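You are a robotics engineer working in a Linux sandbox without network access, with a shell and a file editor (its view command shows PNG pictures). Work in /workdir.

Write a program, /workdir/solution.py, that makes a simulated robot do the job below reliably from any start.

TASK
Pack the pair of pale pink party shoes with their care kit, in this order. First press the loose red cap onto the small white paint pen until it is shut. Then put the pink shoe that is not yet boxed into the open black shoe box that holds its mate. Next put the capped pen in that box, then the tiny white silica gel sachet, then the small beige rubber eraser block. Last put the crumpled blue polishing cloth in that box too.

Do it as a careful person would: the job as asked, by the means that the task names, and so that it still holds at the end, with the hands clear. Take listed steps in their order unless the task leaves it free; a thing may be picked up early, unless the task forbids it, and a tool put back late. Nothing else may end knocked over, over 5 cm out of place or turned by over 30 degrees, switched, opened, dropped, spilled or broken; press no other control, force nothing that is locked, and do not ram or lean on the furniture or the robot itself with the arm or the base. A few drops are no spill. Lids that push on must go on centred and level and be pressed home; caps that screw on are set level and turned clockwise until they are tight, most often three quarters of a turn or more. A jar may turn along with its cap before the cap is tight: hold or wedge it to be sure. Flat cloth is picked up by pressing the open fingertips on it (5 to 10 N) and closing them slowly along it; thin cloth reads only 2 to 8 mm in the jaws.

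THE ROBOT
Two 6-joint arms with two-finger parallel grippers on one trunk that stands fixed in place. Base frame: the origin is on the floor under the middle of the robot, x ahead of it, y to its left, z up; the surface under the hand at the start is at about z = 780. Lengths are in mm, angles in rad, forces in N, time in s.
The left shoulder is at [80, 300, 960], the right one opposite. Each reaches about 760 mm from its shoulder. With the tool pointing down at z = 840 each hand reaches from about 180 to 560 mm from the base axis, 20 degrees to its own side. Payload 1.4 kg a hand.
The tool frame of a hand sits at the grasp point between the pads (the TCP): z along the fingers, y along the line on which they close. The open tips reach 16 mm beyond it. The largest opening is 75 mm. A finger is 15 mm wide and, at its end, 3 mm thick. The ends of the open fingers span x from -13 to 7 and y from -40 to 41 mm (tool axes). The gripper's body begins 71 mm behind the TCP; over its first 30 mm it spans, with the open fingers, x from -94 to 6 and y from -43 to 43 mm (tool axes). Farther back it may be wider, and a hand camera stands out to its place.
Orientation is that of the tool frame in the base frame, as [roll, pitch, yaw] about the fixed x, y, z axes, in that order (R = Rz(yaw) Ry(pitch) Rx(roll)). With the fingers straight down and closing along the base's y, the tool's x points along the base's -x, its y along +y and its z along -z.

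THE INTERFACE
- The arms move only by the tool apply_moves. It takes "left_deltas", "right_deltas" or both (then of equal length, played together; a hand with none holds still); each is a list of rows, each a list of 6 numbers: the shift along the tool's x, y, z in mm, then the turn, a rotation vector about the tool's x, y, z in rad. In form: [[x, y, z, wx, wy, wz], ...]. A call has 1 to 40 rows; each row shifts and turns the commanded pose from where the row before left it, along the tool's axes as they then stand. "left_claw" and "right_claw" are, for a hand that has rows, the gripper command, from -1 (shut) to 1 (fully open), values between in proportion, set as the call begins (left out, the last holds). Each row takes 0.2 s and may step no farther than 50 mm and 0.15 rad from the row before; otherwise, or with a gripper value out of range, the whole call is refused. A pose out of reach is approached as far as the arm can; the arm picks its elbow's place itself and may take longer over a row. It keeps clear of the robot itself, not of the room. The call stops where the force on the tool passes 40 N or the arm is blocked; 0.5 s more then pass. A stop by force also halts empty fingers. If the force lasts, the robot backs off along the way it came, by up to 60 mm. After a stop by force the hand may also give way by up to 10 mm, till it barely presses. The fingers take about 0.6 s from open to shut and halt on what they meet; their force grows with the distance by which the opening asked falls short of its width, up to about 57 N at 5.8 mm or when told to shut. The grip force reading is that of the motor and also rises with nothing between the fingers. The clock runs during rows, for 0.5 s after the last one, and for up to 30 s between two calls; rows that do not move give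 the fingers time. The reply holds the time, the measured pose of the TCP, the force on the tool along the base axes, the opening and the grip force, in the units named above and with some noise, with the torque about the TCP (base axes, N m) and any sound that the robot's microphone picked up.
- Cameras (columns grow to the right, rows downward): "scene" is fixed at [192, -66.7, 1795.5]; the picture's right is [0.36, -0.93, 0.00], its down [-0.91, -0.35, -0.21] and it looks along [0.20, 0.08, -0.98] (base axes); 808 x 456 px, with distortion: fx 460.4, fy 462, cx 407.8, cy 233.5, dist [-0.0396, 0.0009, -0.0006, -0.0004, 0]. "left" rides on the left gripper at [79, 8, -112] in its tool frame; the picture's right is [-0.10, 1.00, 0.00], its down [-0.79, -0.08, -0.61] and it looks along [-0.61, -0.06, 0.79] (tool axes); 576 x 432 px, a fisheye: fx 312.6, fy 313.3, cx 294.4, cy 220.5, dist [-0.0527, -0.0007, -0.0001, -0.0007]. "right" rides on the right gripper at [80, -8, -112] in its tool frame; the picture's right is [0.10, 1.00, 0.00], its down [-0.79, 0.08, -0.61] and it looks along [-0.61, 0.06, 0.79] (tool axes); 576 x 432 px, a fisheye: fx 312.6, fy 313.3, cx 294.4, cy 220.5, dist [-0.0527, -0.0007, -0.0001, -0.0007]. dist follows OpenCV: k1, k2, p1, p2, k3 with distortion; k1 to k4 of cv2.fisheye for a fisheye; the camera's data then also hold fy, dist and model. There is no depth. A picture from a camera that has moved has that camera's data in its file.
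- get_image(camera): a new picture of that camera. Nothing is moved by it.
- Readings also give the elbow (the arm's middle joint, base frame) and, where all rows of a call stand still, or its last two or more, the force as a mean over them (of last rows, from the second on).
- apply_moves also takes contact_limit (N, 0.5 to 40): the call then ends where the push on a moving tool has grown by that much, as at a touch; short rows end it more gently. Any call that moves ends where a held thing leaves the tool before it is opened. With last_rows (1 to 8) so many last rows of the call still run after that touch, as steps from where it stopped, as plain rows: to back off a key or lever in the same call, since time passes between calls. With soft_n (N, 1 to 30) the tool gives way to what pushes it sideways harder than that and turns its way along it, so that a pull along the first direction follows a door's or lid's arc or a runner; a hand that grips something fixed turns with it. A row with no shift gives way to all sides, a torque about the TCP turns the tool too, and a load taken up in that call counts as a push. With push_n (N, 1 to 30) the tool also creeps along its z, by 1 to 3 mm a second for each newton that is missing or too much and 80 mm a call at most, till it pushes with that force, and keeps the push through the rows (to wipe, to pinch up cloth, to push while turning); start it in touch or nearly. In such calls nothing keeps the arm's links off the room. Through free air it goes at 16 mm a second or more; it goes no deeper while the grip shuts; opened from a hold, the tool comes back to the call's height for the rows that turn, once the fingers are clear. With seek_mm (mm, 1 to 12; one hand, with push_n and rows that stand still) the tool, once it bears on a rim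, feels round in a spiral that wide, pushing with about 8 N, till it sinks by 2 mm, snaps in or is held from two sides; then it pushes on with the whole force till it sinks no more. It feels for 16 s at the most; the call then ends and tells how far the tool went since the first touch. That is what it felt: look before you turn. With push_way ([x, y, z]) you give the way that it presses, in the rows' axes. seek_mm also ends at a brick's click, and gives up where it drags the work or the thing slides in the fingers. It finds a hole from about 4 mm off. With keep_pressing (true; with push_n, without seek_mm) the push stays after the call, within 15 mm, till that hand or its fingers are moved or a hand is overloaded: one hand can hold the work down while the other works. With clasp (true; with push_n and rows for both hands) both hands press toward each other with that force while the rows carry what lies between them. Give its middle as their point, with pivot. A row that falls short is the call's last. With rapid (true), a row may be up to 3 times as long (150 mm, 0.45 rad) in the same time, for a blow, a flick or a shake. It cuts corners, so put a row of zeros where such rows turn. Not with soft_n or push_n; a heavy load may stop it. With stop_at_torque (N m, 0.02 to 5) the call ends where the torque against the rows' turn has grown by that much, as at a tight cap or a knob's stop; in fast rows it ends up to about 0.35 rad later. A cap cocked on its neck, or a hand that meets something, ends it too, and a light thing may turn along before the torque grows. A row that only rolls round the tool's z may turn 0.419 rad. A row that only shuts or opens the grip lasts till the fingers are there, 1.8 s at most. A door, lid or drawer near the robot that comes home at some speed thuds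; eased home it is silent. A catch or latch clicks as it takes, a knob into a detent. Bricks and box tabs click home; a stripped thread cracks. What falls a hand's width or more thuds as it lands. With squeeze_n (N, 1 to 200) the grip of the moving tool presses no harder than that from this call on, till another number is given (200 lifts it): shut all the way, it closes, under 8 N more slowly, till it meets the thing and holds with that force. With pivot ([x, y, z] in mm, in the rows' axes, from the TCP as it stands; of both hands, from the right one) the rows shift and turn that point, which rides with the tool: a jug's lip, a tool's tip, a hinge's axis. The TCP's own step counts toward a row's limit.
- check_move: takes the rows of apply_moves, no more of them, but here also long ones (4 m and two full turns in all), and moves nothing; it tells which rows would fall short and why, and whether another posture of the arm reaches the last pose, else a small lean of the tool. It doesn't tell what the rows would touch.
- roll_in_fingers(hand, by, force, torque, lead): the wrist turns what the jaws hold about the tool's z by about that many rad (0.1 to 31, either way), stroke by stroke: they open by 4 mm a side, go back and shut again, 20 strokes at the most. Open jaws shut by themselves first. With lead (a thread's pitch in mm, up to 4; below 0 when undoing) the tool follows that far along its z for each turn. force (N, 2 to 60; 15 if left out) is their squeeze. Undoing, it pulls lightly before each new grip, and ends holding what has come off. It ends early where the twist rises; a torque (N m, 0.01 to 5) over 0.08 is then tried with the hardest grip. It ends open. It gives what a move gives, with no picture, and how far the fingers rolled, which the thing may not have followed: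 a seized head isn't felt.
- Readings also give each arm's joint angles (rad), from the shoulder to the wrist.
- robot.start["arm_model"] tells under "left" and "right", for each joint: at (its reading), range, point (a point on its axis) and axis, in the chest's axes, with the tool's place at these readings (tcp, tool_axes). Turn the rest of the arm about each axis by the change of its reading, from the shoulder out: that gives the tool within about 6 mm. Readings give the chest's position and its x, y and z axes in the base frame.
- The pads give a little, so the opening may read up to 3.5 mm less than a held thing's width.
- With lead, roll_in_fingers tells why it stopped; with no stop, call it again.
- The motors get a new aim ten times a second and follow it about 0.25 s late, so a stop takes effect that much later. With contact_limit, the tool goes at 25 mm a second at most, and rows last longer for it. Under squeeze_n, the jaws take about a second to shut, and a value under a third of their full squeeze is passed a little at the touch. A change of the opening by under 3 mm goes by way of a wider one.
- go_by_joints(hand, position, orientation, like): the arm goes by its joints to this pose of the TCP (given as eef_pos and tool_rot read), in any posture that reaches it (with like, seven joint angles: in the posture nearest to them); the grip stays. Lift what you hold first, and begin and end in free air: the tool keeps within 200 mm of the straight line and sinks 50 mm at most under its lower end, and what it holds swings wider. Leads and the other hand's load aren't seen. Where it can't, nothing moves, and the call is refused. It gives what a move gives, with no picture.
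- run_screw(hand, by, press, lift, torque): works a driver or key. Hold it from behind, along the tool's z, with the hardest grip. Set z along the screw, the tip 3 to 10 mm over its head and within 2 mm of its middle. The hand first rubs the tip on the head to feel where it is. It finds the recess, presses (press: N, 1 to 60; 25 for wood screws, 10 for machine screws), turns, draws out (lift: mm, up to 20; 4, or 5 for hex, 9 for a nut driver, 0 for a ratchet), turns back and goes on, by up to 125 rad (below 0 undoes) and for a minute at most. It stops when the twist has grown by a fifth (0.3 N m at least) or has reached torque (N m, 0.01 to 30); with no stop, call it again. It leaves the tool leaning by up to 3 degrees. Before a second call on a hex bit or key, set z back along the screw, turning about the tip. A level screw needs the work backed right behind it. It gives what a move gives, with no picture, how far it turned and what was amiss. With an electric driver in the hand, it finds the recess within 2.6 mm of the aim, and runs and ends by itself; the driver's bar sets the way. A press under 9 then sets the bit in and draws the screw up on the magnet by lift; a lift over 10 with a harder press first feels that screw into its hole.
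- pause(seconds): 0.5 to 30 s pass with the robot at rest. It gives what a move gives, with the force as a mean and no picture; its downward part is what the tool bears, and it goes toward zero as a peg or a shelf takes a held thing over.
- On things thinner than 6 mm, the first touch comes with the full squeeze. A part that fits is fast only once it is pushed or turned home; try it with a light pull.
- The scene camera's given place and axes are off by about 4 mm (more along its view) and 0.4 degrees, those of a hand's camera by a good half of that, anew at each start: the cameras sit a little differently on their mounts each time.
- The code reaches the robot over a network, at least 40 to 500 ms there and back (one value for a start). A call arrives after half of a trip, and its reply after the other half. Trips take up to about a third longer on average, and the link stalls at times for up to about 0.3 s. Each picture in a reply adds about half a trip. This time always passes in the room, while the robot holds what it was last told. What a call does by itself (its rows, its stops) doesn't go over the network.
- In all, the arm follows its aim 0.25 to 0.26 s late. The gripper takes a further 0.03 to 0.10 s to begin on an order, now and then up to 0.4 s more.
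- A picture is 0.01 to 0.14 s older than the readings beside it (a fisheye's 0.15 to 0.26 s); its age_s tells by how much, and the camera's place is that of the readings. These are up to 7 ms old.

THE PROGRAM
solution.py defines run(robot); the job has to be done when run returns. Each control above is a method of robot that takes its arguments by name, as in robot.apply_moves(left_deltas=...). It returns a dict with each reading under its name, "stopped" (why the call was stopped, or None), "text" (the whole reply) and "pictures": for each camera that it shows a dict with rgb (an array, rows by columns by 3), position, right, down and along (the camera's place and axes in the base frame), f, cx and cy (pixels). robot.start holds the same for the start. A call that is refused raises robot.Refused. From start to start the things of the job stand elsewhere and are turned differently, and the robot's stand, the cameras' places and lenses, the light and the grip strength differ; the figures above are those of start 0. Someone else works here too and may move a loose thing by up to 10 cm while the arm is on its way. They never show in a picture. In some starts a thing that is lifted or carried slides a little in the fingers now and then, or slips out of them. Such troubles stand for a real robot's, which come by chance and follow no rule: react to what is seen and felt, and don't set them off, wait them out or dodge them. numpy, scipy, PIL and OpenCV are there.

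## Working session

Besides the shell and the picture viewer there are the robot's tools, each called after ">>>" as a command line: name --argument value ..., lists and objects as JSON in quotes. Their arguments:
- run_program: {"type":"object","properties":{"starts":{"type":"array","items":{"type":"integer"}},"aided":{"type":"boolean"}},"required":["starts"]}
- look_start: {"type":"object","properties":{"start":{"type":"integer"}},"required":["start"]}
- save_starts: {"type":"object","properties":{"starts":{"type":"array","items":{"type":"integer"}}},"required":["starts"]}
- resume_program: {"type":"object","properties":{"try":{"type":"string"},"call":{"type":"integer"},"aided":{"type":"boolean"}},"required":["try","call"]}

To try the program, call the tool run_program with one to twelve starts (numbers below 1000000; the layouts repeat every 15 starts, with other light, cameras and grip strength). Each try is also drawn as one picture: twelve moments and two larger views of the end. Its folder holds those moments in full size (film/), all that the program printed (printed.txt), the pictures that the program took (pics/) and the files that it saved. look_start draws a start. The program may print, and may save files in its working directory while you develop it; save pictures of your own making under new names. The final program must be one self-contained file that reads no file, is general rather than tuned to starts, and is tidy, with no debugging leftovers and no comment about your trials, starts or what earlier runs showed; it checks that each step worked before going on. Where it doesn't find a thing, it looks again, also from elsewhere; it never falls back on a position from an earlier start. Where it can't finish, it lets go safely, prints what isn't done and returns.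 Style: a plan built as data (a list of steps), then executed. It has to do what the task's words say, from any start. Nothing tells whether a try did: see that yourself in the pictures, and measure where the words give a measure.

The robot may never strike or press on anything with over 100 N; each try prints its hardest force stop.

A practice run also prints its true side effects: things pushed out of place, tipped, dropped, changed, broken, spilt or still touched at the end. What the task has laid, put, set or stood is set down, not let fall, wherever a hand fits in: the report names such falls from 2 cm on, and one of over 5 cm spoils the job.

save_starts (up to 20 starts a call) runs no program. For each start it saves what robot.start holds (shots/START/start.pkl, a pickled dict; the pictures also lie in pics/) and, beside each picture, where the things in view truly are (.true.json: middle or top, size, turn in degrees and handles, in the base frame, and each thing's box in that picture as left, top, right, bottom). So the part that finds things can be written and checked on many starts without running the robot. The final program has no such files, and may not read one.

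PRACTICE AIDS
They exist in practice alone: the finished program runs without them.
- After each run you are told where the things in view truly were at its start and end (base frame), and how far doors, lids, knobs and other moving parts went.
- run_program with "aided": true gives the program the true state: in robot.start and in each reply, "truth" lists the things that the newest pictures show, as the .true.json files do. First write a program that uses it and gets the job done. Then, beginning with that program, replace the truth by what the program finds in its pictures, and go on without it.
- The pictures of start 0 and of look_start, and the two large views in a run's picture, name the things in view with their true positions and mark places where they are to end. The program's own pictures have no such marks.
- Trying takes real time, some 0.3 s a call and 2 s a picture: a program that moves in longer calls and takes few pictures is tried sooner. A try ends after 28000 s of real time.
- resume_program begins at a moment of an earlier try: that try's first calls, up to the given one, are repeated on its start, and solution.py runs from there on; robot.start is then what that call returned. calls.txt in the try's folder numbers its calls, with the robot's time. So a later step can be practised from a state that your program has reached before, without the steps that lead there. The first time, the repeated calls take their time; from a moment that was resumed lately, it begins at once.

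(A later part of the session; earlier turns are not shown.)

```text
truly, at the start (base frame, mm): paint pen middle [345.0, 138.0, 786.0], turned -88.0 degrees; right party shoe middle [379.0, -220.0, 834.0], turned -98.0 degrees; open shoe box top [411.0, -57.0, 783.0], turned -92.0 degrees; silica gel sachet middle [512.0, 283.0, 781.0], turned -104.0 degrees; crepe eraser middle [487.0, 166.0, 788.0], turned -4.0 degrees; polishing cloth middle [700.0, -207.0, 788.0], its own corners [[702.0, -128.0, 803.0], [617.0, -239.0, 781.0], [664.0, -252.0, 791.0], [763.0, -201.0, 799.0]], 94% lying open; shoe brush middle [372.0, -378.0, 796.0], turned 20.0 degrees; hollow toe form middle [432.0, -227.0, 801.0], turned -98.0 degrees; foam half insole middle [503.0, -296.0, 784.0], its own corners [[454.0, -263.0, 784.0], [434.0, -300.0, 784.0], [555.0, -331.0, 784.0], [569.0, -293.0, 784.0]], 100% lying open; pink right shoe ankle chain middle [338.0, -184.0, 827.0], turned to 0.0 degrees (shut -70.0, open 70.0); worn insole middle [398.0, -413.0, 790.0], its own corners [[316.0, -395.0, 793.0], [298.0, -439.0, 790.0], [489.0, -403.0, 791.0], [494.0, -385.0, 786.0]], 100% lying open; ankle strap middle [279.0, -230.0, 823.0]; short end of the ankle strap middle [281.0, -194.0, 866.0]; suede brush middle [464.0, -436.0, 790.0], turned 16.0 degrees; pink left shoe ankle chain middle [355.0, -119.0, 831.0], turned to 0.0 degrees (shut -70.0, open 70.0); ankle strap middle [336.0, -109.0, 847.0]
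truly, at the end (base frame, mm): paint pen middle [415.0, -34.0, 812.0], turned 159.0 degrees; right party shoe middle [418.0, -17.0, 841.0], turned -90.0 degrees; open shoe box top [411.0, -56.0, 783.0], turned -92.0 degrees; silica gel sachet middle [514.0, -69.0, 794.0], turned -84.0 degrees; crepe eraser middle [425.0, -47.0, 826.0], turned -62.0 degrees; polishing cloth middle [508.0, -44.0, 818.0], its own corners [[480.0, -8.0, 849.0], [440.0, -74.0, 822.0], [481.0, -78.0, 809.0], [552.0, -17.0, 828.0]], 59% lying open; lid of the front GOLD EU 36 box middle [339.0, 502.0, 938.0], turned -89.0 degrees; shoe box middle [339.0, 502.0, 910.0], turned -89.0 degrees; shoe box lid middle [335.0, 498.0, 850.0], turned -92.0 degrees; shoe box middle [335.0, 498.0, 822.0], turned -92.0 degrees; worn insole middle [398.0, -413.0, 790.0], its own corners [[316.0, -395.0, 793.0], [298.0, -439.0, 790.0], [489.0, -403.0, 791.0], [494.0, -385.0, 786.0]], 100% lying open; shoe brush middle [372.0, -378.0, 796.0], turned 20.0 degrees; shoe box lid middle [382.0, -564.0, 850.0], turned -95.0 degrees; shoe box middle [382.0, -564.0, 822.0], turned -95.0 degrees; suede brush middle [464.0, -436.0, 790.0], turned 16.0 degrees; ankle strap middle [336.0, -109.0, 847.0]
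truly, parts that move: pink right shoe ankle chain turns from -70 (shut) to 70 (open) degrees: 0 at the start, -70 to 0 on the way, -2.8 at the end; pink left shoe ankle chain turns from -70 (shut) to 70 (open) degrees: 0 at the start, 0 to 0.3 on the way, 0.3 at the end; lighter button slides from 0 (shut) to 4 (open) mm: -0 at the start, -0 to -0 on the way, -0 at the end
Done: press the cap onto the pen
Done: put the shoe into the box
Done: put the pen into the box
Done: put the sachet into the box
Done: put the eraser into the box
put the cloth into the box: a move was stopped: stopped in row 6 (right hand): the force on the tool passed its limit at 40 N (the readings are from after the stop); the commanded pose is now the measured one
Done: put the cloth into the box

start 50: the program ran to its end; ended at 402 s after 181 calls; force stops 0; side effects: none; picture: runs/029_start50/film.png
truly, at the start (base frame, mm): paint pen middle [345.0, 188.0, 786.0], turned -88.0 degrees; right party shoe middle [350.0, -193.0, 834.0], turned 92.0 degrees; open shoe box top [411.0, -7.0, 783.0], turned -92.0 degrees; silica gel sachet middle [573.0, 326.0, 781.0], turned -2.0 degrees; crepe eraser middle [447.0, 190.0, 788.0], turned 50.0 degrees; polishing cloth middle [700.0, -157.0, 788.0], its own corners [[702.0, -78.0, 803.0], [617.0, -189.0, 781.0], [664.0, -202.0, 791.0], [763.0, -151.0, 799.0]], 94% lying open; shoe brush middle [372.0, -328.0, 796.0], turned 20.0 degrees; pink right shoe ankle chain middle [395.0, -222.0, 827.0], turned to 0.0 degrees (shut -70.0, open 70.0); short end of the ankle strap middle [450.0, -202.0, 865.0]; worn insole middle [398.0, -363.0, 790.0], its own corners [[316.0, -345.0, 793.0], [298.0, -389.0, 790.0],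 [489.0, -353.0, 791.0], [494.0, -335.0, 786.0]], 100% lying open; ankle strap middle [416.0, -169.0, 841.0]; suede brush middle [464.0, -386.0, 790.0], turned 16.0 degrees; foam half insole middle [503.0, -246.0, 784.0], its own corners [[454.0, -213.0, 784.0], [434.0, -250.0, 784.0], [555.0, -281.0, 784.0], [569.0, -243.0, 784.0]], 100% lying open; hollow toe form middle [296.0, -195.0, 801.0], turned 92.0 degrees; pen cap middle [310.0, 171.0, 796.0], turned -90.0 degrees; shoe box lid middle [382.0, -514.0, 850.0], turned -95.0 degrees
truly, at the end (base frame, mm): paint pen middle [416.0, -2.0, 812.0], turned 7.0 degrees; right party shoe middle [419.0, 28.0, 841.0], turned 101.0 degrees; open shoe box top [414.0, -6.0, 783.0], turned -91.0 degrees; silica gel sachet middle [320.0, 38.0, 798.0], turned -60.0 degrees; crepe eraser middle [408.0, 33.0, 828.0], turned -55.0 degrees; polishing cloth middle [462.0, -24.0, 817.0], its own corners [[421.0, -1.0, 806.0], [400.0, -27.0, 807.0], [432.0, -40.0, 839.0], [514.0, -23.0, 791.0]], 53% lying open; lid of the front GOLD EU 36 box middle [339.0, 552.0, 938.0], turned -89.0 degrees; shoe box middle [339.0, 552.0, 910.0], turned -89.0 degrees; shoe box lid middle [382.0, -514.0, 850.0], turned -95.0 degrees; shoe box lid middle [335.0, 548.0, 850.0], turned -92.0 degrees; worn insole middle [398.0, -363.0, 790.0], its own corners [[316.0, -345.0, 793.0], [298.0, -389.0, 790.0], [489.0, -353.0, 791.0], [494.0, -335.0, 786.0]], 100% lying open; shoe box middle [382.0, -514.0, 822.0], turned -95.0 degrees; shoe brush middle [372.0, -328.0, 796.0], turned 20.0 degrees; shoe box middle [335.0, 548.0, 822.0], turned -92.0 degrees; suede brush middle [464.0, -386.0, 790.0], turned 16.0 degrees; foam half insole middle [503.0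, -246.0, 784.0], its own corners [[454.0, -213.0, 784.0], [434.0, -250.0, 784.0], [555.0, -281.0, 784.0], [569.0, -243.0, 784.0]], 100% lying open
truly, parts that move: pink right shoe ankle chain turns from -70 (shut) to 70 (open) degrees: 0 at the start, -70 to 11.8 on the way, 11.5 at the end; pink left shoe ankle chain turns from -70 (shut) to 70 (open) degrees: 0 at the start, -2 to 0.4 on the way, -0.9 at the end; lighter button slides from 0 (shut) to 4 (open) mm: -0 at the start, -0 to -0 on the way, -0 at the end
Done: press the cap onto the pen
Done: put the shoe into the box
Done: put the pen into the box
Done: put the sachet into the box
Done: put the eraser into the box
Done: put the cloth into the box

start 51: the program crashed; ended at 317 s after 144 calls; force stops 0; side effects: open box was pushed out of place; gel sachet is still touched; picture: runs/029_start51/film.png
truly, at the start (base frame, mm): paint pen middle [345.0, 138.0, 786.0], turned -88.0 degrees; right party shoe middle [399.0, -249.0, 836.0], turned 88.0 degrees; open shoe box top [411.0, -57.0, 783.0], turned -92.0 degrees; silica gel sachet middle [328.0, 201.0, 781.0], turned 96.0 degrees; crepe eraser middle [378.0, 83.0, 788.0], turned 160.0 degrees; polishing cloth middle [700.0, -207.0, 788.0], its own corners [[702.0, -128.0, 803.0], [617.0, -239.0, 781.0], [664.0, -252.0, 791.0], [763.0, -201.0, 799.0]], 94% lying open; pink right shoe ankle chain middle [444.0, -281.0, 831.0], turned to 0.0 degrees (shut -70.0, open 70.0); short end of the ankle strap middle [499.0, -263.0, 871.0]; shoe brush middle [372.0, -379.0, 796.0], turned 19.0 degrees; hollow toe form middle [346.0, -247.0, 801.0], turned 88.0 degrees; ankle strap middle [501.0, -233.0, 827.0];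 worn insole middle [398.0, -413.0, 790.0], its own corners [[316.0, -395.0, 793.0], [298.0, -439.0, 790.0], [489.0, -403.0, 791.0], [494.0, -385.0, 786.0]], 100% lying open; foam half insole middle [523.0, -295.0, 784.0], its own corners [[474.0, -261.0, 783.0], [454.0, -299.0, 784.0], [575.0, -330.0, 784.0], [589.0, -292.0, 784.0]], 100% lying open; suede brush middle [464.0, -436.0, 790.0], turned 16.0 degrees; pink left shoe ankle chain middle [355.0, -119.0, 831.0], turned to 0.0 degrees (shut -70.0, open 70.0); ankle strap middle [336.0, -109.0, 847.0]
truly, at the end (base frame, mm): paint pen middle [372.0, 33.0, 832.0], turned -122.0 degrees; right party shoe middle [373.0, 19.0, 830.0], turned 94.0 degrees; silica gel sachet middle [263.0, 19.0, 891.0], turned 34.0 degrees; crepe eraser middle [348.0, 133.0, 788.0], turned -160.0 degrees; polishing cloth middle [700.0, -207.0, 788.0], its own corners [[702.0, -128.0, 803.0], [617.0, -239.0, 781.0], [664.0, -252.0, 791.0], [763.0, -201.0, 799.0]], 94% lying open; short end of the ankle strap middle [300.0, -50.0, 870.0]; hollow toe form middle [312.0, 7.0, 831.0], turned 99.0 degrees; pen cap middle [354.0, 59.0, 858.0], turned -134.0 degrees; ankle strap middle [345.0, -70.0, 846.0]; tissue paper middle [340.0, 24.0, 797.0], its own corners [[212.0, 13.0, 841.0], [293.0, -94.0, 784.0], [504.0, 41.0, 798.0], [348.0, 102.0, 856.0]], 87% lying open; left party shoe middle [396.0, -17.0, 840.0], turned -65.0 degrees; shoe box middle [366.0, 18.0, 823.0], turned -63.0 degrees; pink left shoe ankle chain middle [369.0, -63.0, 833.0], turned to 4.3 degrees (shut -70.0, open 70.0); tissue plug middle [408.0, -6.0, 806.0]; pink right shoe ankle chain middle [404.0, 41.0, 789.0], turned to 10.9 degrees (shut -70.0, open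 70.0); hollow toe form middle [436.0, 16.0, 812.0], turned -82.0 degrees
truly, parts that move: pink right shoe ankle chain turns from -70 (shut) to 70 (open) degrees: 0 at the start, -70 to 21.1 on the way, 10.9 at the end; pink left shoe ankle chain turns from -70 (shut) to 70 (open) degrees: 0 at the start, 0 to 8.1 on the way, 4.3 at the end
Done: press the cap onto the pen
Done: put the shoe into the box
put the pen into the box: the left hand does not see the box where it was
put the pen into the box: the left hand does not see the box where it was
Done: put the pen into the box
Traceback (most recent call last):
  File "solution.py", line 1655, in run
    if STEPS is None and EXPERIMENT is None: return _run(_Proxy(robot))
                                                    ~~~~^^^^^^^^^^^^^^^
  File "solution.py", line 1560, in run
    if not carry_out(job, step):
           ~~~~~~~~~^^^^^^^^^^^
  File "solution.py", line 1546, in carry_out
    step.action(job, step.thing)
    ~~~~~~~~~~~^^^^^^^^^^^^^^^^^
  File "solution.py", line 1503, in pack
    hand.place(goal.shifted(18 * UP), 0.7)
    ~~~~~~~~~~^^^^^^^^^^^^^^^^^^^^^^^^^^^^
  File "solution.py", line 1595, in g
    r = f(*a, **k); log(name, *say(r, *a, **k)); return r
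  File "solution.py", line 783, in place
    self.follow(straight(self.goal, goal, 20) + self.settling(goal, size, fade), **options)
    ~~~~~~~~~~~^^^^^^^^^^^^^^^^^^^^^^^^^^^^^^^^^^^^^^^^^^^^^^^^^^^^^^^^^^^^^^^^^^^^^^^^^^^^
  File "solution.py", line 742, in follow
    drive({self: [row for pair in zip(frames, frames[1:]) for row in straight(*pair, 49)]}, **options)
    ~~~~~^^^^^^^^^^^^^^^^^^^^^^^^^^^^^^^^^^^^^^^^^^^^^^^^^^^^^^^^^^^^^^^^^^^^^^^^^^^^^^^^^^^^^^^^^^^^^
  File "solution.py", line 662, in drive
    reply = hands[0].robot.apply_moves(**rows, **options)
  File "solution.py", line 1584, in call
    if _time.time() - _T0 > 4300: log('WATCHDOG'); raise RuntimeError('watchdog')
                                                   ^^^^^^^^^^^^^^^^^^^^^^^^^^^^^^
RuntimeError: watchdog

start 52: the program ran to its end; ended at 394 s after 179 calls; force stops 0; side effects: none; picture: runs/029_start52/film.png
truly, at the start (base frame, mm): paint pen middle [345.0, 138.0, 786.0], turned -88.0 degrees; right party shoe middle [369.0, -230.0, 834.0], turned 82.0 degrees; open shoe box top [411.0, -57.0, 783.0], turned -92.0 degrees; silica gel sachet middle [383.0, 185.0, 781.0], turned 132.0 degrees; crepe eraser middle [478.0, 100.0, 788.0], turned -18.0 degrees; polishing cloth middle [700.0, -207.0, 788.0], its own corners [[702.0, -128.0, 803.0], [617.0, -239.0, 781.0], [664.0, -252.0, 791.0], [763.0, -201.0, 799.0]], 94% lying open; pink right shoe ankle chain middle [410.0, -266.0, 827.0], turned to 0.0 degrees (shut -70.0, open 70.0); short end of the ankle strap middle [467.0, -256.0, 865.0]; ankle strap middle [440.0, -215.0, 840.0]; shoe brush middle [372.0, -378.0, 796.0], turned 20.0 degrees; foam half insole middle [503.0, -296.0, 784.0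], its own corners [[454.0, -263.0, 784.0], [434.0, -300.0, 784.0], [555.0, -331.0, 784.0], [569.0, -293.0, 784.0]], 100% lying open; hollow toe form middle [316.0, -222.0, 801.0], turned 82.0 degrees; worn insole middle [398.0, -413.0, 790.0], its own corners [[316.0, -395.0, 793.0], [298.0, -439.0, 790.0], [489.0, -403.0, 791.0], [494.0, -385.0, 786.0]], 100% lying open; suede brush middle [464.0, -436.0, 790.0], turned 16.0 degrees; pink left shoe ankle chain middle [355.0, -119.0, 831.0], turned to 0.0 degrees (shut -70.0, open 70.0); ankle strap middle [336.0, -109.0, 847.0]
truly, at the end (base frame, mm): paint pen middle [400.0, -85.0, 812.0], turned -123.0 degrees; right party shoe middle [390.0, -37.0, 841.0], turned 93.0 degrees; open shoe box top [405.0, -58.0, 783.0], turned -91.0 degrees; silica gel sachet middle [392.0, -39.0, 807.0], turned 27.0 degrees; crepe eraser middle [403.0, -94.0, 824.0], turned -90.0 degrees; polishing cloth middle [368.0, -12.0, 820.0], its own corners [[303.0, -11.0, 823.0], [383.0, -87.0, 820.0], [378.0, -41.0, 819.0], [366.0, 19.0, 841.0]], 53% lying open; lid of the front GOLD EU 36 box middle [339.0, 502.0, 938.0], turned -89.0 degrees; shoe box middle [339.0, 502.0, 910.0], turned -89.0 degrees; shoe box lid middle [335.0, 498.0, 850.0], turned -92.0 degrees; worn insole middle [397.0, -414.0, 790.0], its own corners [[315.0, -395.0, 793.0], [296.0, -440.0, 790.0], [488.0, -404.0, 791.0], [492.0, -386.0, 787.0]], 100% lying open; shoe box lid middle [382.0, -564.0, 850.0], turned -95.0 degrees; shoe box middle [335.0, 498.0, 822.0], turned -92.0 degrees; shoe brush middle [371.0, -380.0, 796.0], turned 18.0 degrees; shoe box middle [382.0, -564.0, 822.0], turned -95.0 degrees; suede brush middle [464.0, -436.0, 790.0],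 turned 16.0 degrees; ankle strap middle [328.0, -118.0, 846.0]
truly, parts that move: pink right shoe ankle chain turns from -70 (shut) to 70 (open) degrees: 0 at the start, -70 to 28.5 on the way, -6.4 at the end; pink left shoe ankle chain turns from -70 (shut) to 70 (open) degrees: 0 at the start, 0 to 0.5 on the way, 0.5 at the end
Done: press the cap onto the pen
Done: put the shoe into the box
Done: put the pen into the box
Done: put the sachet into the box
Done: put the eraser into the box
Done: put the cloth into the box

start 53: the program ran to its end; ended at 391 s after 180 calls; force stops 0; side effects: none; picture: runs/029_start53/film.png
truly, at the start (base frame, mm): paint pen middle [345.0, 138.0, 786.0], turned -88.0 degrees; right party shoe middle [398.0, -223.0, 834.0], turned 99.0 degrees; open shoe box top [411.0, -57.0, 783.0], turned -92.0 degrees; silica gel sachet middle [425.0, 220.0, 781.0], turned -134.0 degrees; crepe eraser middle [490.0, 133.0, 788.0], turned -27.0 degrees; polishing cloth middle [700.0, -207.0, 788.0], its own corners [[702.0, -128.0, 803.0], [617.0, -239.0, 781.0], [664.0, -252.0, 791.0], [763.0, -201.0, 799.0]], 94% lying open; pink right shoe ankle chain middle [447.0, -247.0, 827.0], turned to 0.0 degrees (shut -70.0, open 70.0); shoe brush middle [372.0, -378.0, 796.0], turned 20.0 degrees; hollow toe form middle [344.0, -231.0, 801.0], turned 99.0 degrees; short end of the ankle strap middle [499.0, -221.0, 866.0]; ankle strap middle [461.0, -192.0, 841.0]; foam half insole middle [503.0, -296.0, 784.0], its own corners [[454.0, -263.0, 784.0], [434.0, -300.0, 784.0], [555.0, -331.0, 784.0], [569.0, -293.0, 784.0]], 100% lying open; worn insole middle [398.0, -413.0, 790.0], its own corners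 [[316.0, -395.0, 793.0], [298.0, -439.0, 790.0], [489.0, -403.0, 791.0], [494.0, -385.0, 786.0]], 100% lying open; suede brush middle [464.0, -436.0, 790.0], turned 16.0 degrees; pink left shoe ankle chain middle [355.0, -119.0, 831.0], turned to 0.0 degrees (shut -70.0, open 70.0); ankle strap middle [336.0, -109.0, 847.0]
truly, at the end (base frame, mm): paint pen middle [386.0, -32.0, 822.0], turned 178.0 degrees; right party shoe middle [404.0, -28.0, 841.0], turned 91.0 degrees; open shoe box top [411.0, -57.0, 783.0], turned -92.0 degrees; silica gel sachet middle [401.0, -17.0, 826.0], turned -108.0 degrees; crepe eraser middle [332.0, 2.0, 825.0], turned -119.0 degrees; polishing cloth middle [404.0, -36.0, 829.0], its own corners [[354.0, -53.0, 851.0], [406.0, -103.0, 795.0], [409.0, -61.0, 810.0], [408.0, 20.0, 838.0]], 55% lying open; lid of the front GOLD EU 36 box middle [339.0, 502.0, 938.0], turned -89.0 degrees; shoe box middle [339.0, 502.0, 910.0], turned -89.0 degrees; shoe box lid middle [335.0, 498.0, 850.0], turned -92.0 degrees; worn insole middle [398.0, -413.0, 790.0], its own corners [[316.0, -395.0, 793.0], [298.0, -439.0, 790.0], [489.0, -403.0, 791.0], [494.0, -385.0, 786.0]], 100% lying open; shoe box lid middle [382.0, -564.0, 850.0], turned -95.0 degrees; shoe box middle [335.0, 498.0, 822.0], turned -92.0 degrees; shoe brush middle [372.0, -378.0, 796.0], turned 20.0 degrees; shoe box middle [382.0, -564.0, 822.0], turned -95.0 degrees; suede brush middle [464.0, -436.0, 790.0], turned 16.0 degrees; foam half insole middle [503.0, -296.0, 784.0], its own corners [[454.0, -263.0, 784.0], [434.0, -300.0, 784.0], [555.0, -331.0, 784.0], [569.0, -293.0, 784.0]], 100% lying open
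truly, parts that move: pink right shoe ankle chain turns from -70 (shut) to 70 (open) degrees: 0 at the start, -70 to 13.8 on the way, 13.8 at the end; pink left shoe ankle chain turns from -70 (shut) to 70 (open) degrees: 0 at the start, 0 to 2.4 on the way, 1.4 at the end
Done: press the cap onto the pen
Done: put the shoe into the box
Done: put the pen into the box
Done: put the sachet into the box
Done: put the eraser into the box
Done: put the cloth into the box

start 54: the program crashed; ended at 398 s after 193 calls; force stops 0; side effects: open box was pushed out of place; gel sachet is still touched; picture: runs/029_start54/film.png
truly, at the start (base frame, mm): paint pen middle [345.0, 188.0, 786.0], turned -88.0 degrees; right party shoe middle [344.0, -153.0, 834.0], turned 88.0 degrees; open shoe box top [411.0, -7.0, 783.0], turned -92.0 degrees; silica gel sachet middle [585.0, 283.0, 781.0], turned -39.0 degrees; crepe eraser middle [525.0, 199.0, 788.0], turned -23.0 degrees; polishing cloth middle [700.0, -157.0, 788.0], its own corners [[702.0, -78.0, 803.0], [617.0, -189.0, 781.0], [664.0, -202.0, 791.0], [763.0, -151.0, 799.0]], 94% lying open; shoe brush middle [372.0, -328.0, 796.0], turned 20.0 degrees; worn insole middle [398.0, -363.0, 790.0], its own corners [[316.0, -345.0, 793.0], [298.0, -389.0, 790.0], [489.0, -353.0, 791.0], [494.0, -335.0, 786.0]], 100% lying open; pink right shoe ankle chain middle [388.0, -185.0, 827.0], turned to 0.0 degrees (shut -70.0, open 70.0); short end of the ankle strap middle [445.0, -168.0, 866.0]; suede brush middle [464.0, -386.0, 790.0], turned 16.0 degrees; foam half insole middle [503.0, -246.0, 784.0], its own corners [[454.0, -213.0, 784.0], [434.0, -250.0, 784.0], [555.0, -281.0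, 784.0], [569.0, -243.0, 784.0]], 100% lying open; ankle strap middle [412.0, -133.0, 841.0]; pen cap middle [310.0, 171.0, 796.0], turned -90.0 degrees; hollow toe form middle [291.0, -151.0, 801.0], turned 88.0 degrees; shoe box lid middle [382.0, -514.0, 850.0], turned -95.0 degrees
truly, at the end (base frame, mm): paint pen middle [389.0, 48.0, 834.0], turned 60.0 degrees; right party shoe middle [397.0, 44.0, 832.0], turned 111.0 degrees; silica gel sachet middle [283.0, 30.0, 925.0], turned -155.0 degrees; crepe eraser middle [525.0, 199.0, 788.0], turned -23.0 degrees; polishing cloth middle [700.0, -157.0, 788.0], its own corners [[702.0, -78.0, 803.0], [617.0, -189.0, 781.0], [664.0, -202.0, 791.0], [763.0, -151.0, 799.0]], 94% lying open; short end of the ankle strap middle [327.0, -38.0, 870.0]; pen cap middle [369.0, 75.0, 856.0], turned 51.0 degrees; ankle strap middle [342.0, -56.0, 827.0]; left party shoe middle [415.0, 13.0, 840.0], turned -53.0 degrees; pink left shoe ankle chain middle [397.0, -38.0, 832.0], turned to -2.5 degrees (shut -70.0, open 70.0); shoe box middle [391.0, 49.0, 823.0], turned -53.0 degrees; tissue paper middle [375.0, 52.0, 794.0], its own corners [[238.0, 36.0, 807.0], [351.0, -78.0, 788.0], [536.0, 72.0, 788.0], [371.0, 137.0, 841.0]], 86% lying open; pink right shoe ankle chain middle [422.0, 72.0, 794.0], turned to -22.4 degrees (shut -70.0, open 70.0); tissue plug middle [445.0, 24.0, 802.0]; shoe box lid middle [382.0, -514.0, 850.0], turned -95.0 degrees; hollow toe form middle [459.0, 38.0, 812.0], turned -45.0 degrees
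truly, parts that move: pink right shoe ankle chain turns from -70 (shut) to 70 (open) degrees: 0 at the start, -70 to 16.4 on the way, -22.4 at the end; pink left shoe ankle chain turns from -70 (shut) to 70 (open) degrees: 0 at the start, -2.5 to 3.4 on the way, -2.5 at the end
Done: press the cap onto the pen
put the shoe into the box: the fingers met something above the shoe
put the shoe into the box: the fingers met something above the shoe
put the shoe into the box: the fingers met something above the shoe
put the shoe into the box: the fingers met something above the shoe
Done: put the shoe into the box
put the pen into the box: the left hand does not see the box where it was
put the pen into the box: the left hand does not see the box where it was
Done: put the pen into the box
Traceback (most recent call last):
  File "solution.py", line 1655, in run
    if STEPS is None and EXPERIMENT is None: return _run(_Proxy(robot))
                                                    ~~~~^^^^^^^^^^^^^^^
  File "solution.py", line 1560, in run
    if not carry_out(job, step):
           ~~~~~~~~~^^^^^^^^^^^
  File "solution.py", line 1546, in carry_out
    step.action(job, step.thing)
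    ~~~~~~~~~~~^^^^^^^^^^^^^^^^^
  File "solution.py", line 1502, in pack
    hand.place(hand.overhead(goal, max(BOX_RIM + 45, goal.position[2] + 20)))
    ~~~~~~~~~~^^^^^^^^^^^^^^^^^^^^^^^^^^^^^^^^^^^^^^^^^^^^^^^^^^^^^^^^^^^^^^^
  File "solution.py", line 1595, in g
    r = f(*a, **k); log(name, *say(r, *a, **k)); return r
  File "solution.py", line 783, in place
    self.follow(straight(self.goal, goal, 20) + self.settling(goal, size, fade), **options)
    ~~~~~~~~~~~^^^^^^^^^^^^^^^^^^^^^^^^^^^^^^^^^^^^^^^^^^^^^^^^^^^^^^^^^^^^^^^^^^^^^^^^^^^^
  File "solution.py", line 742, in follow
    drive({self: [row for pair in zip(frames, frames[1:]) for row in straight(*pair, 49)]}, **options)
    ~~~~~^^^^^^^^^^^^^^^^^^^^^^^^^^^^^^^^^^^^^^^^^^^^^^^^^^^^^^^^^^^^^^^^^^^^^^^^^^^^^^^^^^^^^^^^^^^^^
  File "solution.py", line 662, in drive
    reply = hands[0].robot.apply_moves(**rows, **options)
  File "solution.py", line 1584, in call
    if _time.time() - _T0 > 4300: log('WATCHDOG'); raise RuntimeError('watchdog')
                                                   ^^^^^^^^^^^^^^^^^^^^^^^^^^^^^^
RuntimeError: watchdog

start 55: the program ran to its end; ended at 379 s after 192 calls; force stops 0; side effects: none; picture: runs/029_start55/film.png
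truly, at the start (base frame, mm): paint pen middle [345.0, 138.0, 786.0], turned -88.0 degrees; right party shoe middle [407.0, -213.0, 834.0], turned -84.0 degrees; open shoe box top [411.0, -57.0, 783.0], turned -92.0 degrees; silica gel sachet middle [549.0, 229.0, 781.0], turned -67.0 degrees; crepe eraser middle [547.0, 154.0, 788.0], turned 103.0 degrees; polishing cloth middle [700.0, -207.0, 788.0], its own corners [[702.0, -128.0, 803.0], [617.0, -239.0, 781.0], [664.0, -252.0, 791.0], [763.0, -201.0, 799.0]], 94% lying open; ankle strap middle [343.0, -242.0, 841.0]; shoe brush middle [372.0, -378.0, 796.0], turned 20.0 degrees; short end of the ankle strap middle [307.0, -212.0, 866.0]; pink right shoe ankle chain middle [359.0, -187.0, 827.0], turned to 0.0 degrees (shut -70.0, open 70.0); foam half insole middle [503.0, -296.0, 784.0], its own corners [[454.0, -263.0, 784.0], [434.0, -300.0, 784.0], [555.0, -331.0, 784.0], [569.0, -293.0, 784.0]], 100% lying open; hollow toe form middle [461.0, -207.0, 801.0], turned -84.0 degrees; worn insole middle [398.0, -413.0, 790.0], its own corners [[316.0, -395.0, 793.0], [298.0, -439.0, 790.0], [489.0, -403.0, 791.0], [494.0, -385.0, 786.0]], 100% lying open; suede brush middle [464.0, -436.0, 790.0], turned 16.0 degrees; pink left shoe ankle chain middle [355.0, -119.0, 831.0], turned to 0.0 degrees (shut -70.0, open 70.0); ankle strap middle [336.0, -109.0, 847.0]
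truly, at the end (base frame, mm): paint pen middle [406.0, -59.0, 809.0], turned 173.0 degrees; right party shoe middle [411.0, -21.0, 840.0], turned -92.0 degrees; open shoe box top [411.0, -57.0, 783.0], turned -92.0 degrees; silica gel sachet middle [430.0, -22.0, 796.0], turned 179.0 degrees; crepe eraser middle [420.0, -23.0, 828.0], turned 135.0 degrees; polishing cloth middle [487.0, -69.0, 810.0], its own corners [[455.0, -51.0, 815.0], [415.0, -63.0, 812.0], [460.0, -79.0, 814.0], [540.0, -58.0, 813.0]], 50% lying open; lid of the front GOLD EU 36 box middle [339.0, 502.0, 938.0], turned -89.0 degrees; shoe box middle [339.0, 502.0, 910.0], turned -89.0 degrees; shoe box lid middle [335.0, 498.0, 850.0], turned -92.0 degrees; shoe box middle [335.0, 498.0, 822.0], turned -92.0 degrees; worn insole middle [398.0, -413.0, 790.0], its own corners [[316.0, -395.0, 793.0], [298.0, -439.0, 790.0], [489.0, -403.0, 791.0], [494.0, -385.0, 786.0]], 100% lying open; shoe brush middle [372.0, -378.0, 796.0], turned 20.0 degrees; shoe box lid middle [382.0, -564.0, 850.0], turned -95.0 degrees; shoe box middle [382.0, -564.0, 822.0], turned -95.0 degrees; suede brush middle [464.0, -436.0, 790.0], turned 16.0 degrees; ankle strap middle [336.0, -117.0, 847.0]
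truly, parts that move: pink right shoe ankle chain turns from -70 (shut) to 70 (open) degrees: 0 at the start, -70 to 0 on the way, -9.3 at the end; pink left shoe ankle chain turns from -70 (shut) to 70 (open) degrees: 0 at the start, 0 to 0.6 on the way, 0.6 at the end; lighter button slides from 0 (shut) to 4 (open) mm: -0 at the start, -0 to -0 on the way, -0 at the end
Done: press the cap onto the pen
Done: put the shoe into the box
Done: put the pen into the box
Done: put the sachet into the box
Done: put the eraser into the box
Done: put the cloth into the box

start 57: the program ran to its end; ended at 386 s after 190 calls; force stops 0; side effects: none; picture: runs/029_start57/film.png
truly, at the start (base frame, mm): paint pen middle [345.0, 138.0, 786.0], turned -88.0 degrees; right party shoe middle [365.0, -221.0, 834.0], turned -103.0 degrees; open shoe box top [411.0, -57.0, 783.0], turned -92.0 degrees; silica gel sachet middle [476.0, 290.0, 781.0], turned 101.0 degrees; crepe eraser middle [518.0, 121.0, 788.0], turned 138.0 degrees; polishing cloth middle [700.0, -207.0, 788.0], its own corners [[702.0, -128.0, 803.0], [617.0, -239.0, 781.0], [664.0, -252.0, 791.0], [763.0, -201.0, 799.0]], 94% lying open; shoe brush middle [372.0, -378.0, 796.0], turned 20.0 degrees; hollow toe form middle [417.0, -233.0, 801.0], turned -103.0 degrees; ankle strap middle [295.0, -227.0, 841.0]; foam half insole middle [503.0, -296.0, 784.0], its own corners [[454.0, -263.0, 784.0], [434.0, -300.0, 784.0], [555.0, -331.0, 784.0], [569.0, -293.0, 784.0]], 100% lying open; pink right shoe ankle chain middle [328.0, -181.0, 827.0], turned to 0.0 degrees (shut -70.0, open 70.0); worn insole middle [398.0, -413.0, 790.0], its own corners [[316.0, -395.0, 793.0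], [298.0, -439.0, 790.0], [489.0, -403.0, 791.0], [494.0, -385.0, 786.0]], 100% lying open; short end of the ankle strap middle [270.0, -186.0, 866.0]; suede brush middle [464.0, -436.0, 790.0], turned 16.0 degrees; pink left shoe ankle chain middle [355.0, -119.0, 831.0], turned to 0.0 degrees (shut -70.0, open 70.0); ankle strap middle [336.0, -109.0, 847.0]
truly, at the end (base frame, mm): right party shoe middle [403.0, -33.0, 842.0], turned -91.0 degrees; open shoe box top [411.0, -68.0, 783.0], turned -90.0 degrees; silica gel sachet middle [411.0, -78.0, 809.0], turned 34.0 degrees; crepe eraser middle [412.0, -44.0, 826.0], turned 177.0 degrees; polishing cloth middle [507.0, -73.0, 810.0], its own corners [[494.0, -32.0, 822.0], [433.0, -66.0, 809.0], [474.0, -90.0, 805.0], [544.0, -74.0, 830.0]], 59% lying open; lid of the front GOLD EU 36 box middle [339.0, 502.0, 938.0], turned -89.0 degrees; shoe box middle [339.0, 502.0, 910.0], turned -89.0 degrees; shoe box lid middle [335.0, 498.0, 850.0], turned -92.0 degrees; worn insole middle [398.0, -413.0, 790.0], its own corners [[316.0, -395.0, 793.0], [298.0, -439.0, 790.0], [489.0, -403.0, 791.0], [494.0, -385.0, 786.0]], 100% lying open; shoe box middle [335.0, 498.0, 822.0], turned -92.0 degrees; shoe box lid middle [382.0, -564.0, 850.0], turned -95.0 degrees; shoe brush middle [372.0, -378.0, 796.0], turned 20.0 degrees; shoe box middle [382.0, -564.0, 822.0], turned -95.0 degrees; suede brush middle [464.0, -436.0, 790.0], turned 16.0 degrees; ankle strap middle [334.0, -128.0, 847.0]; pink left shoe ankle chain middle [354.0, -138.0, 831.0], turned to 0.9 degrees (shut -70.0, open 70.0)
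truly, parts that move: pink right shoe ankle chain turns from -70 (shut) to 70 (open) degrees: 0 at the start, -70 to 0 on the way, -13.1 at the end; pink left shoe ankle chain turns from -70 (shut) to 70 (open) degrees: 0 at the start, -0.6 to 1.9 on the way, 0.9 at the end
press the cap onto the pen: the pen is not where it was seen
Done: press the cap onto the pen
Done: put the shoe into the box
Done: put the pen into the box
Done: put the sachet into the box
Done: put the eraser into the box
Done: put the cloth into the box

start 69: the program ran to its end; ended at 409 s after 196 calls; force stops 0; side effects: none; picture: runs/029_start69/film.png
truly, at the start (base frame, mm): paint pen middle [345.0, 188.0, 786.0], turned -88.0 degrees; right party shoe middle [344.0, -153.0, 834.0], turned 88.0 degrees; open shoe box top [411.0, -7.0, 783.0], turned -92.0 degrees; silica gel sachet middle [585.0, 283.0, 781.0], turned -39.0 degrees; crepe eraser middle [525.0, 199.0, 788.0], turned -23.0 degrees; polishing cloth middle [700.0, -157.0, 788.0], its own corners [[702.0, -78.0, 803.0], [617.0, -189.0, 781.0], [664.0, -202.0, 791.0], [763.0, -151.0, 799.0]], 94% lying open; shoe brush middle [372.0, -328.0, 796.0], turned 20.0 degrees; worn insole middle [398.0, -363.0, 790.0], its own corners [[316.0, -345.0, 793.0], [298.0, -389.0, 790.0], [489.0, -353.0, 791.0], [494.0, -335.0, 786.0]], 100% lying open; pink right shoe ankle chain middle [388.0, -185.0, 827.0], turned to 0.0 degrees (shut -70.0, open 70.0); short end of the ankle strap middle [445.0, -168.0, 866.0]; suede brush middle [464.0, -386.0, 790.0], turned 16.0 degrees; foam half insole middle [503.0, -246.0, 784.0], its own corners [[454.0, -213.0, 784.0], [434.0, -250.0, 784.0], [555.0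, -281.0, 784.0], [569.0, -243.0, 784.0]], 100% lying open; ankle strap middle [412.0, -133.0, 841.0]; pen cap middle [310.0, 171.0, 796.0], turned -90.0 degrees; hollow toe form middle [291.0, -151.0, 801.0], turned 88.0 degrees; shoe box lid middle [382.0, -514.0, 850.0], turned -95.0 degrees
truly, at the end (base frame, mm): paint pen middle [404.0, -14.0, 810.0], turned 6.0 degrees; right party shoe middle [410.0, 10.0, 842.0], turned 91.0 degrees; open shoe box top [411.0, -7.0, 783.0], turned -92.0 degrees; silica gel sachet middle [412.0, 9.0, 819.0], turned -146.0 degrees; crepe eraser middle [412.0, -12.0, 827.0], turned -38.0 degrees; polishing cloth middle [378.0, 32.0, 827.0], its own corners [[311.0, 61.0, 830.0], [348.0, -23.0, 821.0], [387.0, 2.0, 834.0], [386.0, 73.0, 826.0]], 56% lying open; lid of the front GOLD EU 36 box middle [339.0, 552.0, 938.0], turned -89.0 degrees; shoe box lid middle [382.0, -514.0, 850.0], turned -95.0 degrees; shoe box middle [339.0, 552.0, 910.0], turned -89.0 degrees; shoe box lid middle [335.0, 548.0, 850.0], turned -92.0 degrees; worn insole middle [398.0, -363.0, 790.0], its own corners [[316.0, -345.0, 793.0], [298.0, -389.0, 790.0], [489.0, -353.0, 791.0], [494.0, -335.0, 786.0]], 100% lying open; shoe box middle [382.0, -514.0, 822.0], turned -95.0 degrees; shoe brush middle [372.0, -328.0, 796.0], turned 20.0 degrees; shoe box middle [335.0, 548.0, 822.0], turned -92.0 degrees; suede brush middle [464.0, -386.0, 790.0], turned 16.0 degrees; foam half insole middle [503.0, -246.0, 784.0], its own corners [[454.0, -213.0, 784.0], [434.0, -250.0, 784.0], [555.0, -281.0, 784.0], [569.0, -243.0, 784.0]], 100% lying open
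truly, parts that move: pink right shoe ankle chain turns from -70 (shut) to 70 (open) degrees: 0 at the start, -70 to 12.6 on the way, 11.7 at the end; pink left shoe ankle chain turns from -70 (shut) to 70 (open) degrees: 0 at the start, 0 to 0.5 on the way, 0.5 at the end
Done: press the cap onto the pen
put the shoe into the box: the fingers met something above the shoe
put the shoe into the box: the fingers met something above the shoe
Done: put the shoe into the box
Done: put the pen into the box
Done: put the sachet into the box
Done: put the eraser into the box
Done: put the cloth into the box
```

```bash
cd /workdir; cat lg.sh; ./lg.sh 029_start51 55 144 "bear\|gauge" | cut -c1-210 | head -150
```

```text
#!/bin/bash
# lg.sh run from to [grep -v pattern]
awk -v a=$2 -v b=$3 '$1+0>=a && $1+0<=b' runs/$1/log.txt | grep -v "${4:-set_fingers}" | sed -e 's/  */ /g' -e 's/\[ /[/g' -e 's/ \]/]/g' -e 's/Grip(turn=/G(/' -e 's/, cost=.*//' | cut -c1-${5:-170}
 55 123.9 T pen [418 125 807 93 90] 
 55 123.9 T cap [378 123 807 93 90] 
 55 123.9 travel l [421.8 129.3 820.9] lag [1. -1. 4.9] [-0.6 -0.7 0.4] w 11.2
 56 126.0 T pen [419 125 787 93 90] 
 56 126.0 T cap [378 123 787 93 90] 
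 56 126.0 move l [422.9 129.3 800.9] lag [2.1 -1. 7.9] [-0.6 -0.8 0.3] w 11.2
 56 126.0 release pen [420.6 129. 780.5]
 57 127.8 set_fingers l [423. 127.2 800.3] lag [2.2 -3.1 7.3] [-1.1 -0.8 0.4] w 21.2
 58 130.3 move l [416.3 131.4 837.3] lag [-4.5 1.1 -8.] [0.1 1.1 0.3] w 21.2
 59 134.8 travel l [276.7 397.2 1007.5] lag [-3.3 -2.8 -2.5] [0.3 -0.1 0.3] w 21.2
 60 134.8 survey (409 -49 -2d s1.02) ['(-1 -34 -6d s0.00)'] {'eraser': '(380 94 160d s0.83)', 'shoe': '(401 -236 178d s0.71)', 'cloth': '(663 -212 0d s1.00)', 'sachet': '
 60 134.8 >> Done: press the cap onto the pen
 60 134.8 choose_grip shoe right cost 0 G(180, lean=28, width=(46, 69)
 61 140.5 travel r [354.5 -236.1 942.3] lag [1.3 0.5 -2.7] [0.1 0.6 0.2] w 74.8
 62 143.1 place r [352.3 -236.6 943.3] lag [-0.9 0. -1.7] [-0.4 0.4 0.1] w 74.8
 63 143.1 confirm (401 -236 178d s0.71) -> (412 -237 179d s0.65)
 64 145.8 move r [485.4 -241.6 948.] lag [0.9 -0.4 3.] [-0.2 -0.8 -0.3] w 74.8
 65 149.5 place r [484.8 -241. 841.5] lag [0.3 0.2 1.5] [-0.1 -0.3 0.2] w 74.8
 66 153.2 set_fingers r [484.8 -241.2 841.4] lag [0.3 -0. 1.4] [-0.1 -0.3 0.2] w 56.8
 67 154.4 set_fingers r [484.7 -241.3 841.4] lag [0.2 -0.1 1.4] [-0. -0.3 0.2] w 56.8
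 68 156.3 T shoe [395 -247 860 88 4] 
 68 156.3 move r [480.3 -241. 862.1] lag [-4.2 0.2 -12.9] [-0.4 1.5 0.3] w 56.4
 69 159.5 T shoe [282 -222 1019 90 26] 
 69 159.5 travel r [355.5 -214.3 978.3] lag [6.1 -2.3 -6.7] [-0.5 -0.3 0.4] w 56.4
 70 159.5 calibrate r True [356.6 -215.7 978.3] [-3.1 5.5 0.4] [1.6 -1.3 -2.1]
 71 162.9 T shoe [402 -29 978 90 5] 
 71 162.9 travel r [486.2 -15.8 983.7] lag [-0.6 -1.4 -1.3] [-0.5 0.6 0.3] w 56.4
 72 162.9 calibrate r False [486.2 -15.8 983.7] [-3.1 5.5 0.4] [1.6 -1.3 -2.1]
 73 166.4 T shoe [401 -28 934 90 5] 
 73 166.4 place r [485.6 -15.4 940.2] lag [-1.2 -1. -9.2] [-0.8 0.8 -0.] w 56.4
 74 168.2 T shoe [401 -28 907 90 5] 
 74 168.2 move r [484.8 -15.2 912.7] lag [-2. -0.8 -11.7] [-0.8 1.1 -0.] w 56.4
 75 169.9 T shoe [401 -28 893 90 5] 
 75 169.9 move r [484.9 -14.1 898.5] lag [-1.9 0.3 -5.9] [-0.5 0.8 0.] w 56.4
 76 171.5 T shoe [401 -28 876 90 5] 
 76 171.5 T mate [401 -99 838 -93 0] 
 76 171.5 move r [485.3 -14.6 882.] lag [-1.5 -0.2 -2.4] [-0.3 0.5 -0.1] w 56.4
 77 173.2 T shoe [401 -27 859 88 5] 
 77 173.2 move r [484.8 -16.5 865.3] lag [-2. -2.1 0.9] [-0.3 0.3 0.6] w 56.4
 78 174.8 T shoe [400 -27 849 88 4] 
 78 174.8 move r [484.4 -16.4 853.9] lag [-2.4 -2. 9.5] [0.2 0.1 0.6] w 56.4
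 78 174.8 sink True
 78 174.8 release shoe [412.1 -11.8 792.6]
 79 176.7 T shoe [408 -32 845 89 3] 
 79 176.7 T box [415 -60 784 -93 0] 
 79 176.7 T mate [404 -103 840 -95 1] 
 79 176.7 set_fingers r [486.3 -16.7 845.7] lag [-0.5 -2.3 1.3] [-0.3 -0.1 0.3] w 66.4
 80 179.0 T box [418 -57 785 -93 0] 
 80 179.0 T mate [407 -101 840 -95 1] 
 80 179.0 move r [485.7 -16.5 880.7] lag [-1.1 -2.1 -10.] [-0.6 0.7 0.2] w 66.4
 81 184.0 T shoe [403 -42 844 93 10] 
 81 184.0 travel r [284.2 -403.6 1010.8] lag [4.2 -3.6 0.8] [-0.4 -0.1 -0.3] w 66.4
 82 184.0 survey (415 -49 -2d s0.90) ['(-6 -42 -1d s0.00)', '(-12 24 -175d s0.00)'] {'eraser': '(380 94 162d s0.84)', 'cloth': '(663 -212 0d s1.00)', 'sachet': '(330 211 
 82 184.0 >> Done: put the shoe into the box
 82 184.0 choose_grip capped pen left cost 6 G(180, lean=14, width=(8, 15)
 83 191.4 T shoe [374 -19 843 107 8] 
 83 191.4 T box [393 -31 784 -82 0] 
 83 191.4 T eraser [376 88 788 163 0] 
 83 191.4 T mate [396 -76 840 -83 1] 
 83 191.4 travel l [415.4 136.2 870.8] lag [0.8 -0.1 3.9] [-0.5 -0.3 -0.1] w 75.2
 84 194.0 T box [390 -31 784 -82 0] 
 84 194.0 T mate [392 -74 839 -85 1] 
 84 194.0 place l [414.2 136.6 864.] lag [-0.4 0.3 -2.9] [0.2 -0.1 -0.] w 75.2
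 85 194.0 confirm (421 136 -178d s0.95) -> (420 132 -178d s1.02)
 86 197.8 T shoe [369 -13 843 108 9] 
 86 197.8 T box [388 -25 784 -80 0] 
 86 197.8 T eraser [372 93 788 164 0] 
 86 197.8 T mate [395 -69 840 -82 1] 
 86 197.8 place l [413.1 133.3 826.5] lag [-0.8 1. -0.4] [0.1 0.1 0.] w 75.2
 87 197.8 confirm (420 132 -178d s1.02) -> (422 133 -178d s0.97)
 88 201.1 T shoe [369 -11 844 109 13] 
 88 201.1 T box [386 -21 784 -78 0] 
 88 201.1 T eraser [371 96 788 165 0] 
 88 201.1 T mate [395 -64 839 -81 1] 
 88 201.1 place l [417.4 132. 810.4] lag [1.3 -1.1 1.5] [-0. -0.5 -0.] w 27.2
 89 202.7 T shoe [374 -24 843 101 8] 
 89 202.7 T box [392 -42 784 -87 0] 
 89 202.7 T mate [395 -85 840 -90 1] 
 89 202.7 move l [418.2 131.5 801.9] lag [2.1 -1.6 5.] [-0. -0.6 -0.] w 27.2
 90 204.2 T box [390 -39 784 -86 0] 
 90 204.2 T mate [394 -82 839 -88 1] 
 90 204.2 move l [418.7 131.6 796.4] lag [2.6 -1.5 5.5] [-0.2 -0.7 -0.] w 27.2
 91 205.7 T shoe [375 -28 843 101 8] 
 91 205.7 T box [392 -44 784 -88 0] 
 91 205.7 T mate [395 -88 840 -91 1] 
 91 205.7 move l [418.7 131.5 796.3] lag [2.6 -1.6 11.4] [-0.3 -0.6 -0.] w 27.2
 91 205.7 touch_down above goal -3.6
 92 208.1 set_fingers l [419.4 132. 796.2] lag [3.3 -1.1 11.3] [-0.1 -0.8 -0.1] w 11.6
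 93 209.4 T shoe [375 -31 842 101 7] 
 93 209.4 T box [392 -52 784 -92 0] 
 93 209.4 T mate [394 -93 840 -95 1] 
 93 209.4 set_fingers l [419.5 132.3 796.2] lag [3.4 -0.8 11.3] [-0.2 -0.7 0.] w 11.2
 94 211.4 T pen [412 129 813 97 88] 
 94 211.4 T shoe [377 -38 842 99 7] 
 94 211.4 T box [394 -58 784 -94 0] 
 94 211.4 T cap [371 127 815 94 88] 
 94 211.4 T mate [394 -100 840 -98 1] 
 94 211.4 move l [413. 133.9 823.3] lag [-3.1 0.8 -8.6] [0.7 0.9 0.] w 11.2
 95 214.1 T pen [364 113 932 122 76] 
 95 214.1 T shoe [364 -24 842 108 7] 
 95 214.1 T box [384 -38 784 -87 0] 
 95 214.1 T cap [325 112 943 107 76] 
 95 214.1 T mate [393 -81 840 -90 1] 
 95 214.1 travel l [367.9 119.1 946.2] lag [3.3 1.4 1.2] [0. -0.9 -0.2] w 11.2
 96 214.1 T shoe [364 -22 843 110 10] 
 96 214.1 T box [383 -34 784 -85 0] 
 96 214.1 T mate [394 -77 840 -88 1] 
 96 214.1 calibrate l False [367.9 119.1 946.2] [-6.5 -3. 2.] [-5.4 -0. -0.5]
 97 216.8 T pen [316 53 923 123 74] 
 97 216.8 T shoe [360 -17 844 109 12] 
 97 216.8 T box [378 -27 784 -83 0] 
 97 216.8 T cap [277 53 935 108 74] 
 97 216.8 T mate [392 -70 840 -85 1] 
 97 216.8 travel l [321.8 63.2 937.9] lag [3.7 -0.8 -7.1] [0.5 0.4 -0.1] w 11.2
 98 216.8 calibrate l False [321.8 63.2 937.9] [-6.5 -3. 2.] [-5.4 -0. -0.5]
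 98 216.8 >> put the pen into the box: the left hand does not see the box where it was
 99 219.0 T shoe [360 -14 844 107 13] 
 99 219.0 T box [376 -24 784 -81 0] 
 99 219.0 T mate [392 -66 839 -84 1] 
 99 219.0 set_fingers r [283.1 -402.9 1010.9] lag [3.1 -2.9 0.9] [-0.2 -0. 0.1] w 74.4
 100 220.2 T shoe [365 -16 842 103 8] 
 100 220.2 T box [382 -33 784 -86 0] 
 100 220.2 T mate [395 -76 839 -88 1] 
 100 220.2 move r [282.5 -402.7 1010.7] lag [2.5 -2.7 0.7] [-0.2 -0.1 0.2] w 74.4
 101 221.5 T shoe [365 -13 842 105 8] 
 101 221.5 T box [383 -29 784 -85 0] 
 101 221.5 T mate [397 -72 839 -86 1] 
 101 221.5 move l [321.4 62.9 938.1] lag [3.3 -1.1 -6.9] [0.4 0.5 -0.] w 11.2
 102 226.2 T pen [277 406 994 146 75] 
 102 226.2 T shoe [364 -4 846 111 21] 
 102 226.2 T box [375 -8 784 -76 0] 
 102 226.2 T eraser [363 109 788 172 0] 
 102 226.2 T cap [242 390 1005 131 75] 
 102 226.2 travel l [278.7 397.6 1007.7] lag [-1.3 -2.4 -2.3] [0.5 0.1 0.1] w 11.2
 103 226.2 survey (375 2 15d s0.92) ['(21 -41 -2d s0.00)', '(-4 25 -188d s0.00)'] {'eraser': '(365 120 170d s0.72)', 'cloth': '(663 -212 0d s1.00)', 'sachet': '(330 211 5
 104 231.9 T pen [274 140 931 124 74] 
 104 231.9 T shoe [362 -1 846 112 31] 
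 104 231.9 T box [373 1 784 -72 0] 
 104 231.9 T eraser [356 120 788 -177 0] 
 104 231.9 T cap [235 139 942 108 74] 
 104 231.9 T mate [400 -36 839 -75 0] 
 104 231.9 travel l [278.7 147.8 944.4] lag [-1.7 -0. -0.6] [-0. 0.3 -0.1] w 11.2
 105 231.9 T box [374 4 784 -71 0] 
 105 231.9 T mate [401 -33 840 -74 1] 
 105 231.9 calibrate l False [278.7 147.8 944.4] [-6.5 -3. 2.] [-5.4 -0. -0.5]
 106 234.8 T pen [244 72 932 123 75] 
 106 234.8 T shoe [365 6 846 118 37] 
 106 234.8 T box [373 14 784 -66 0] 
 106 234.8 T eraser [352 127 788 -168 0] 
 106 234.8 T cap [205 71 944 108 75] 
```

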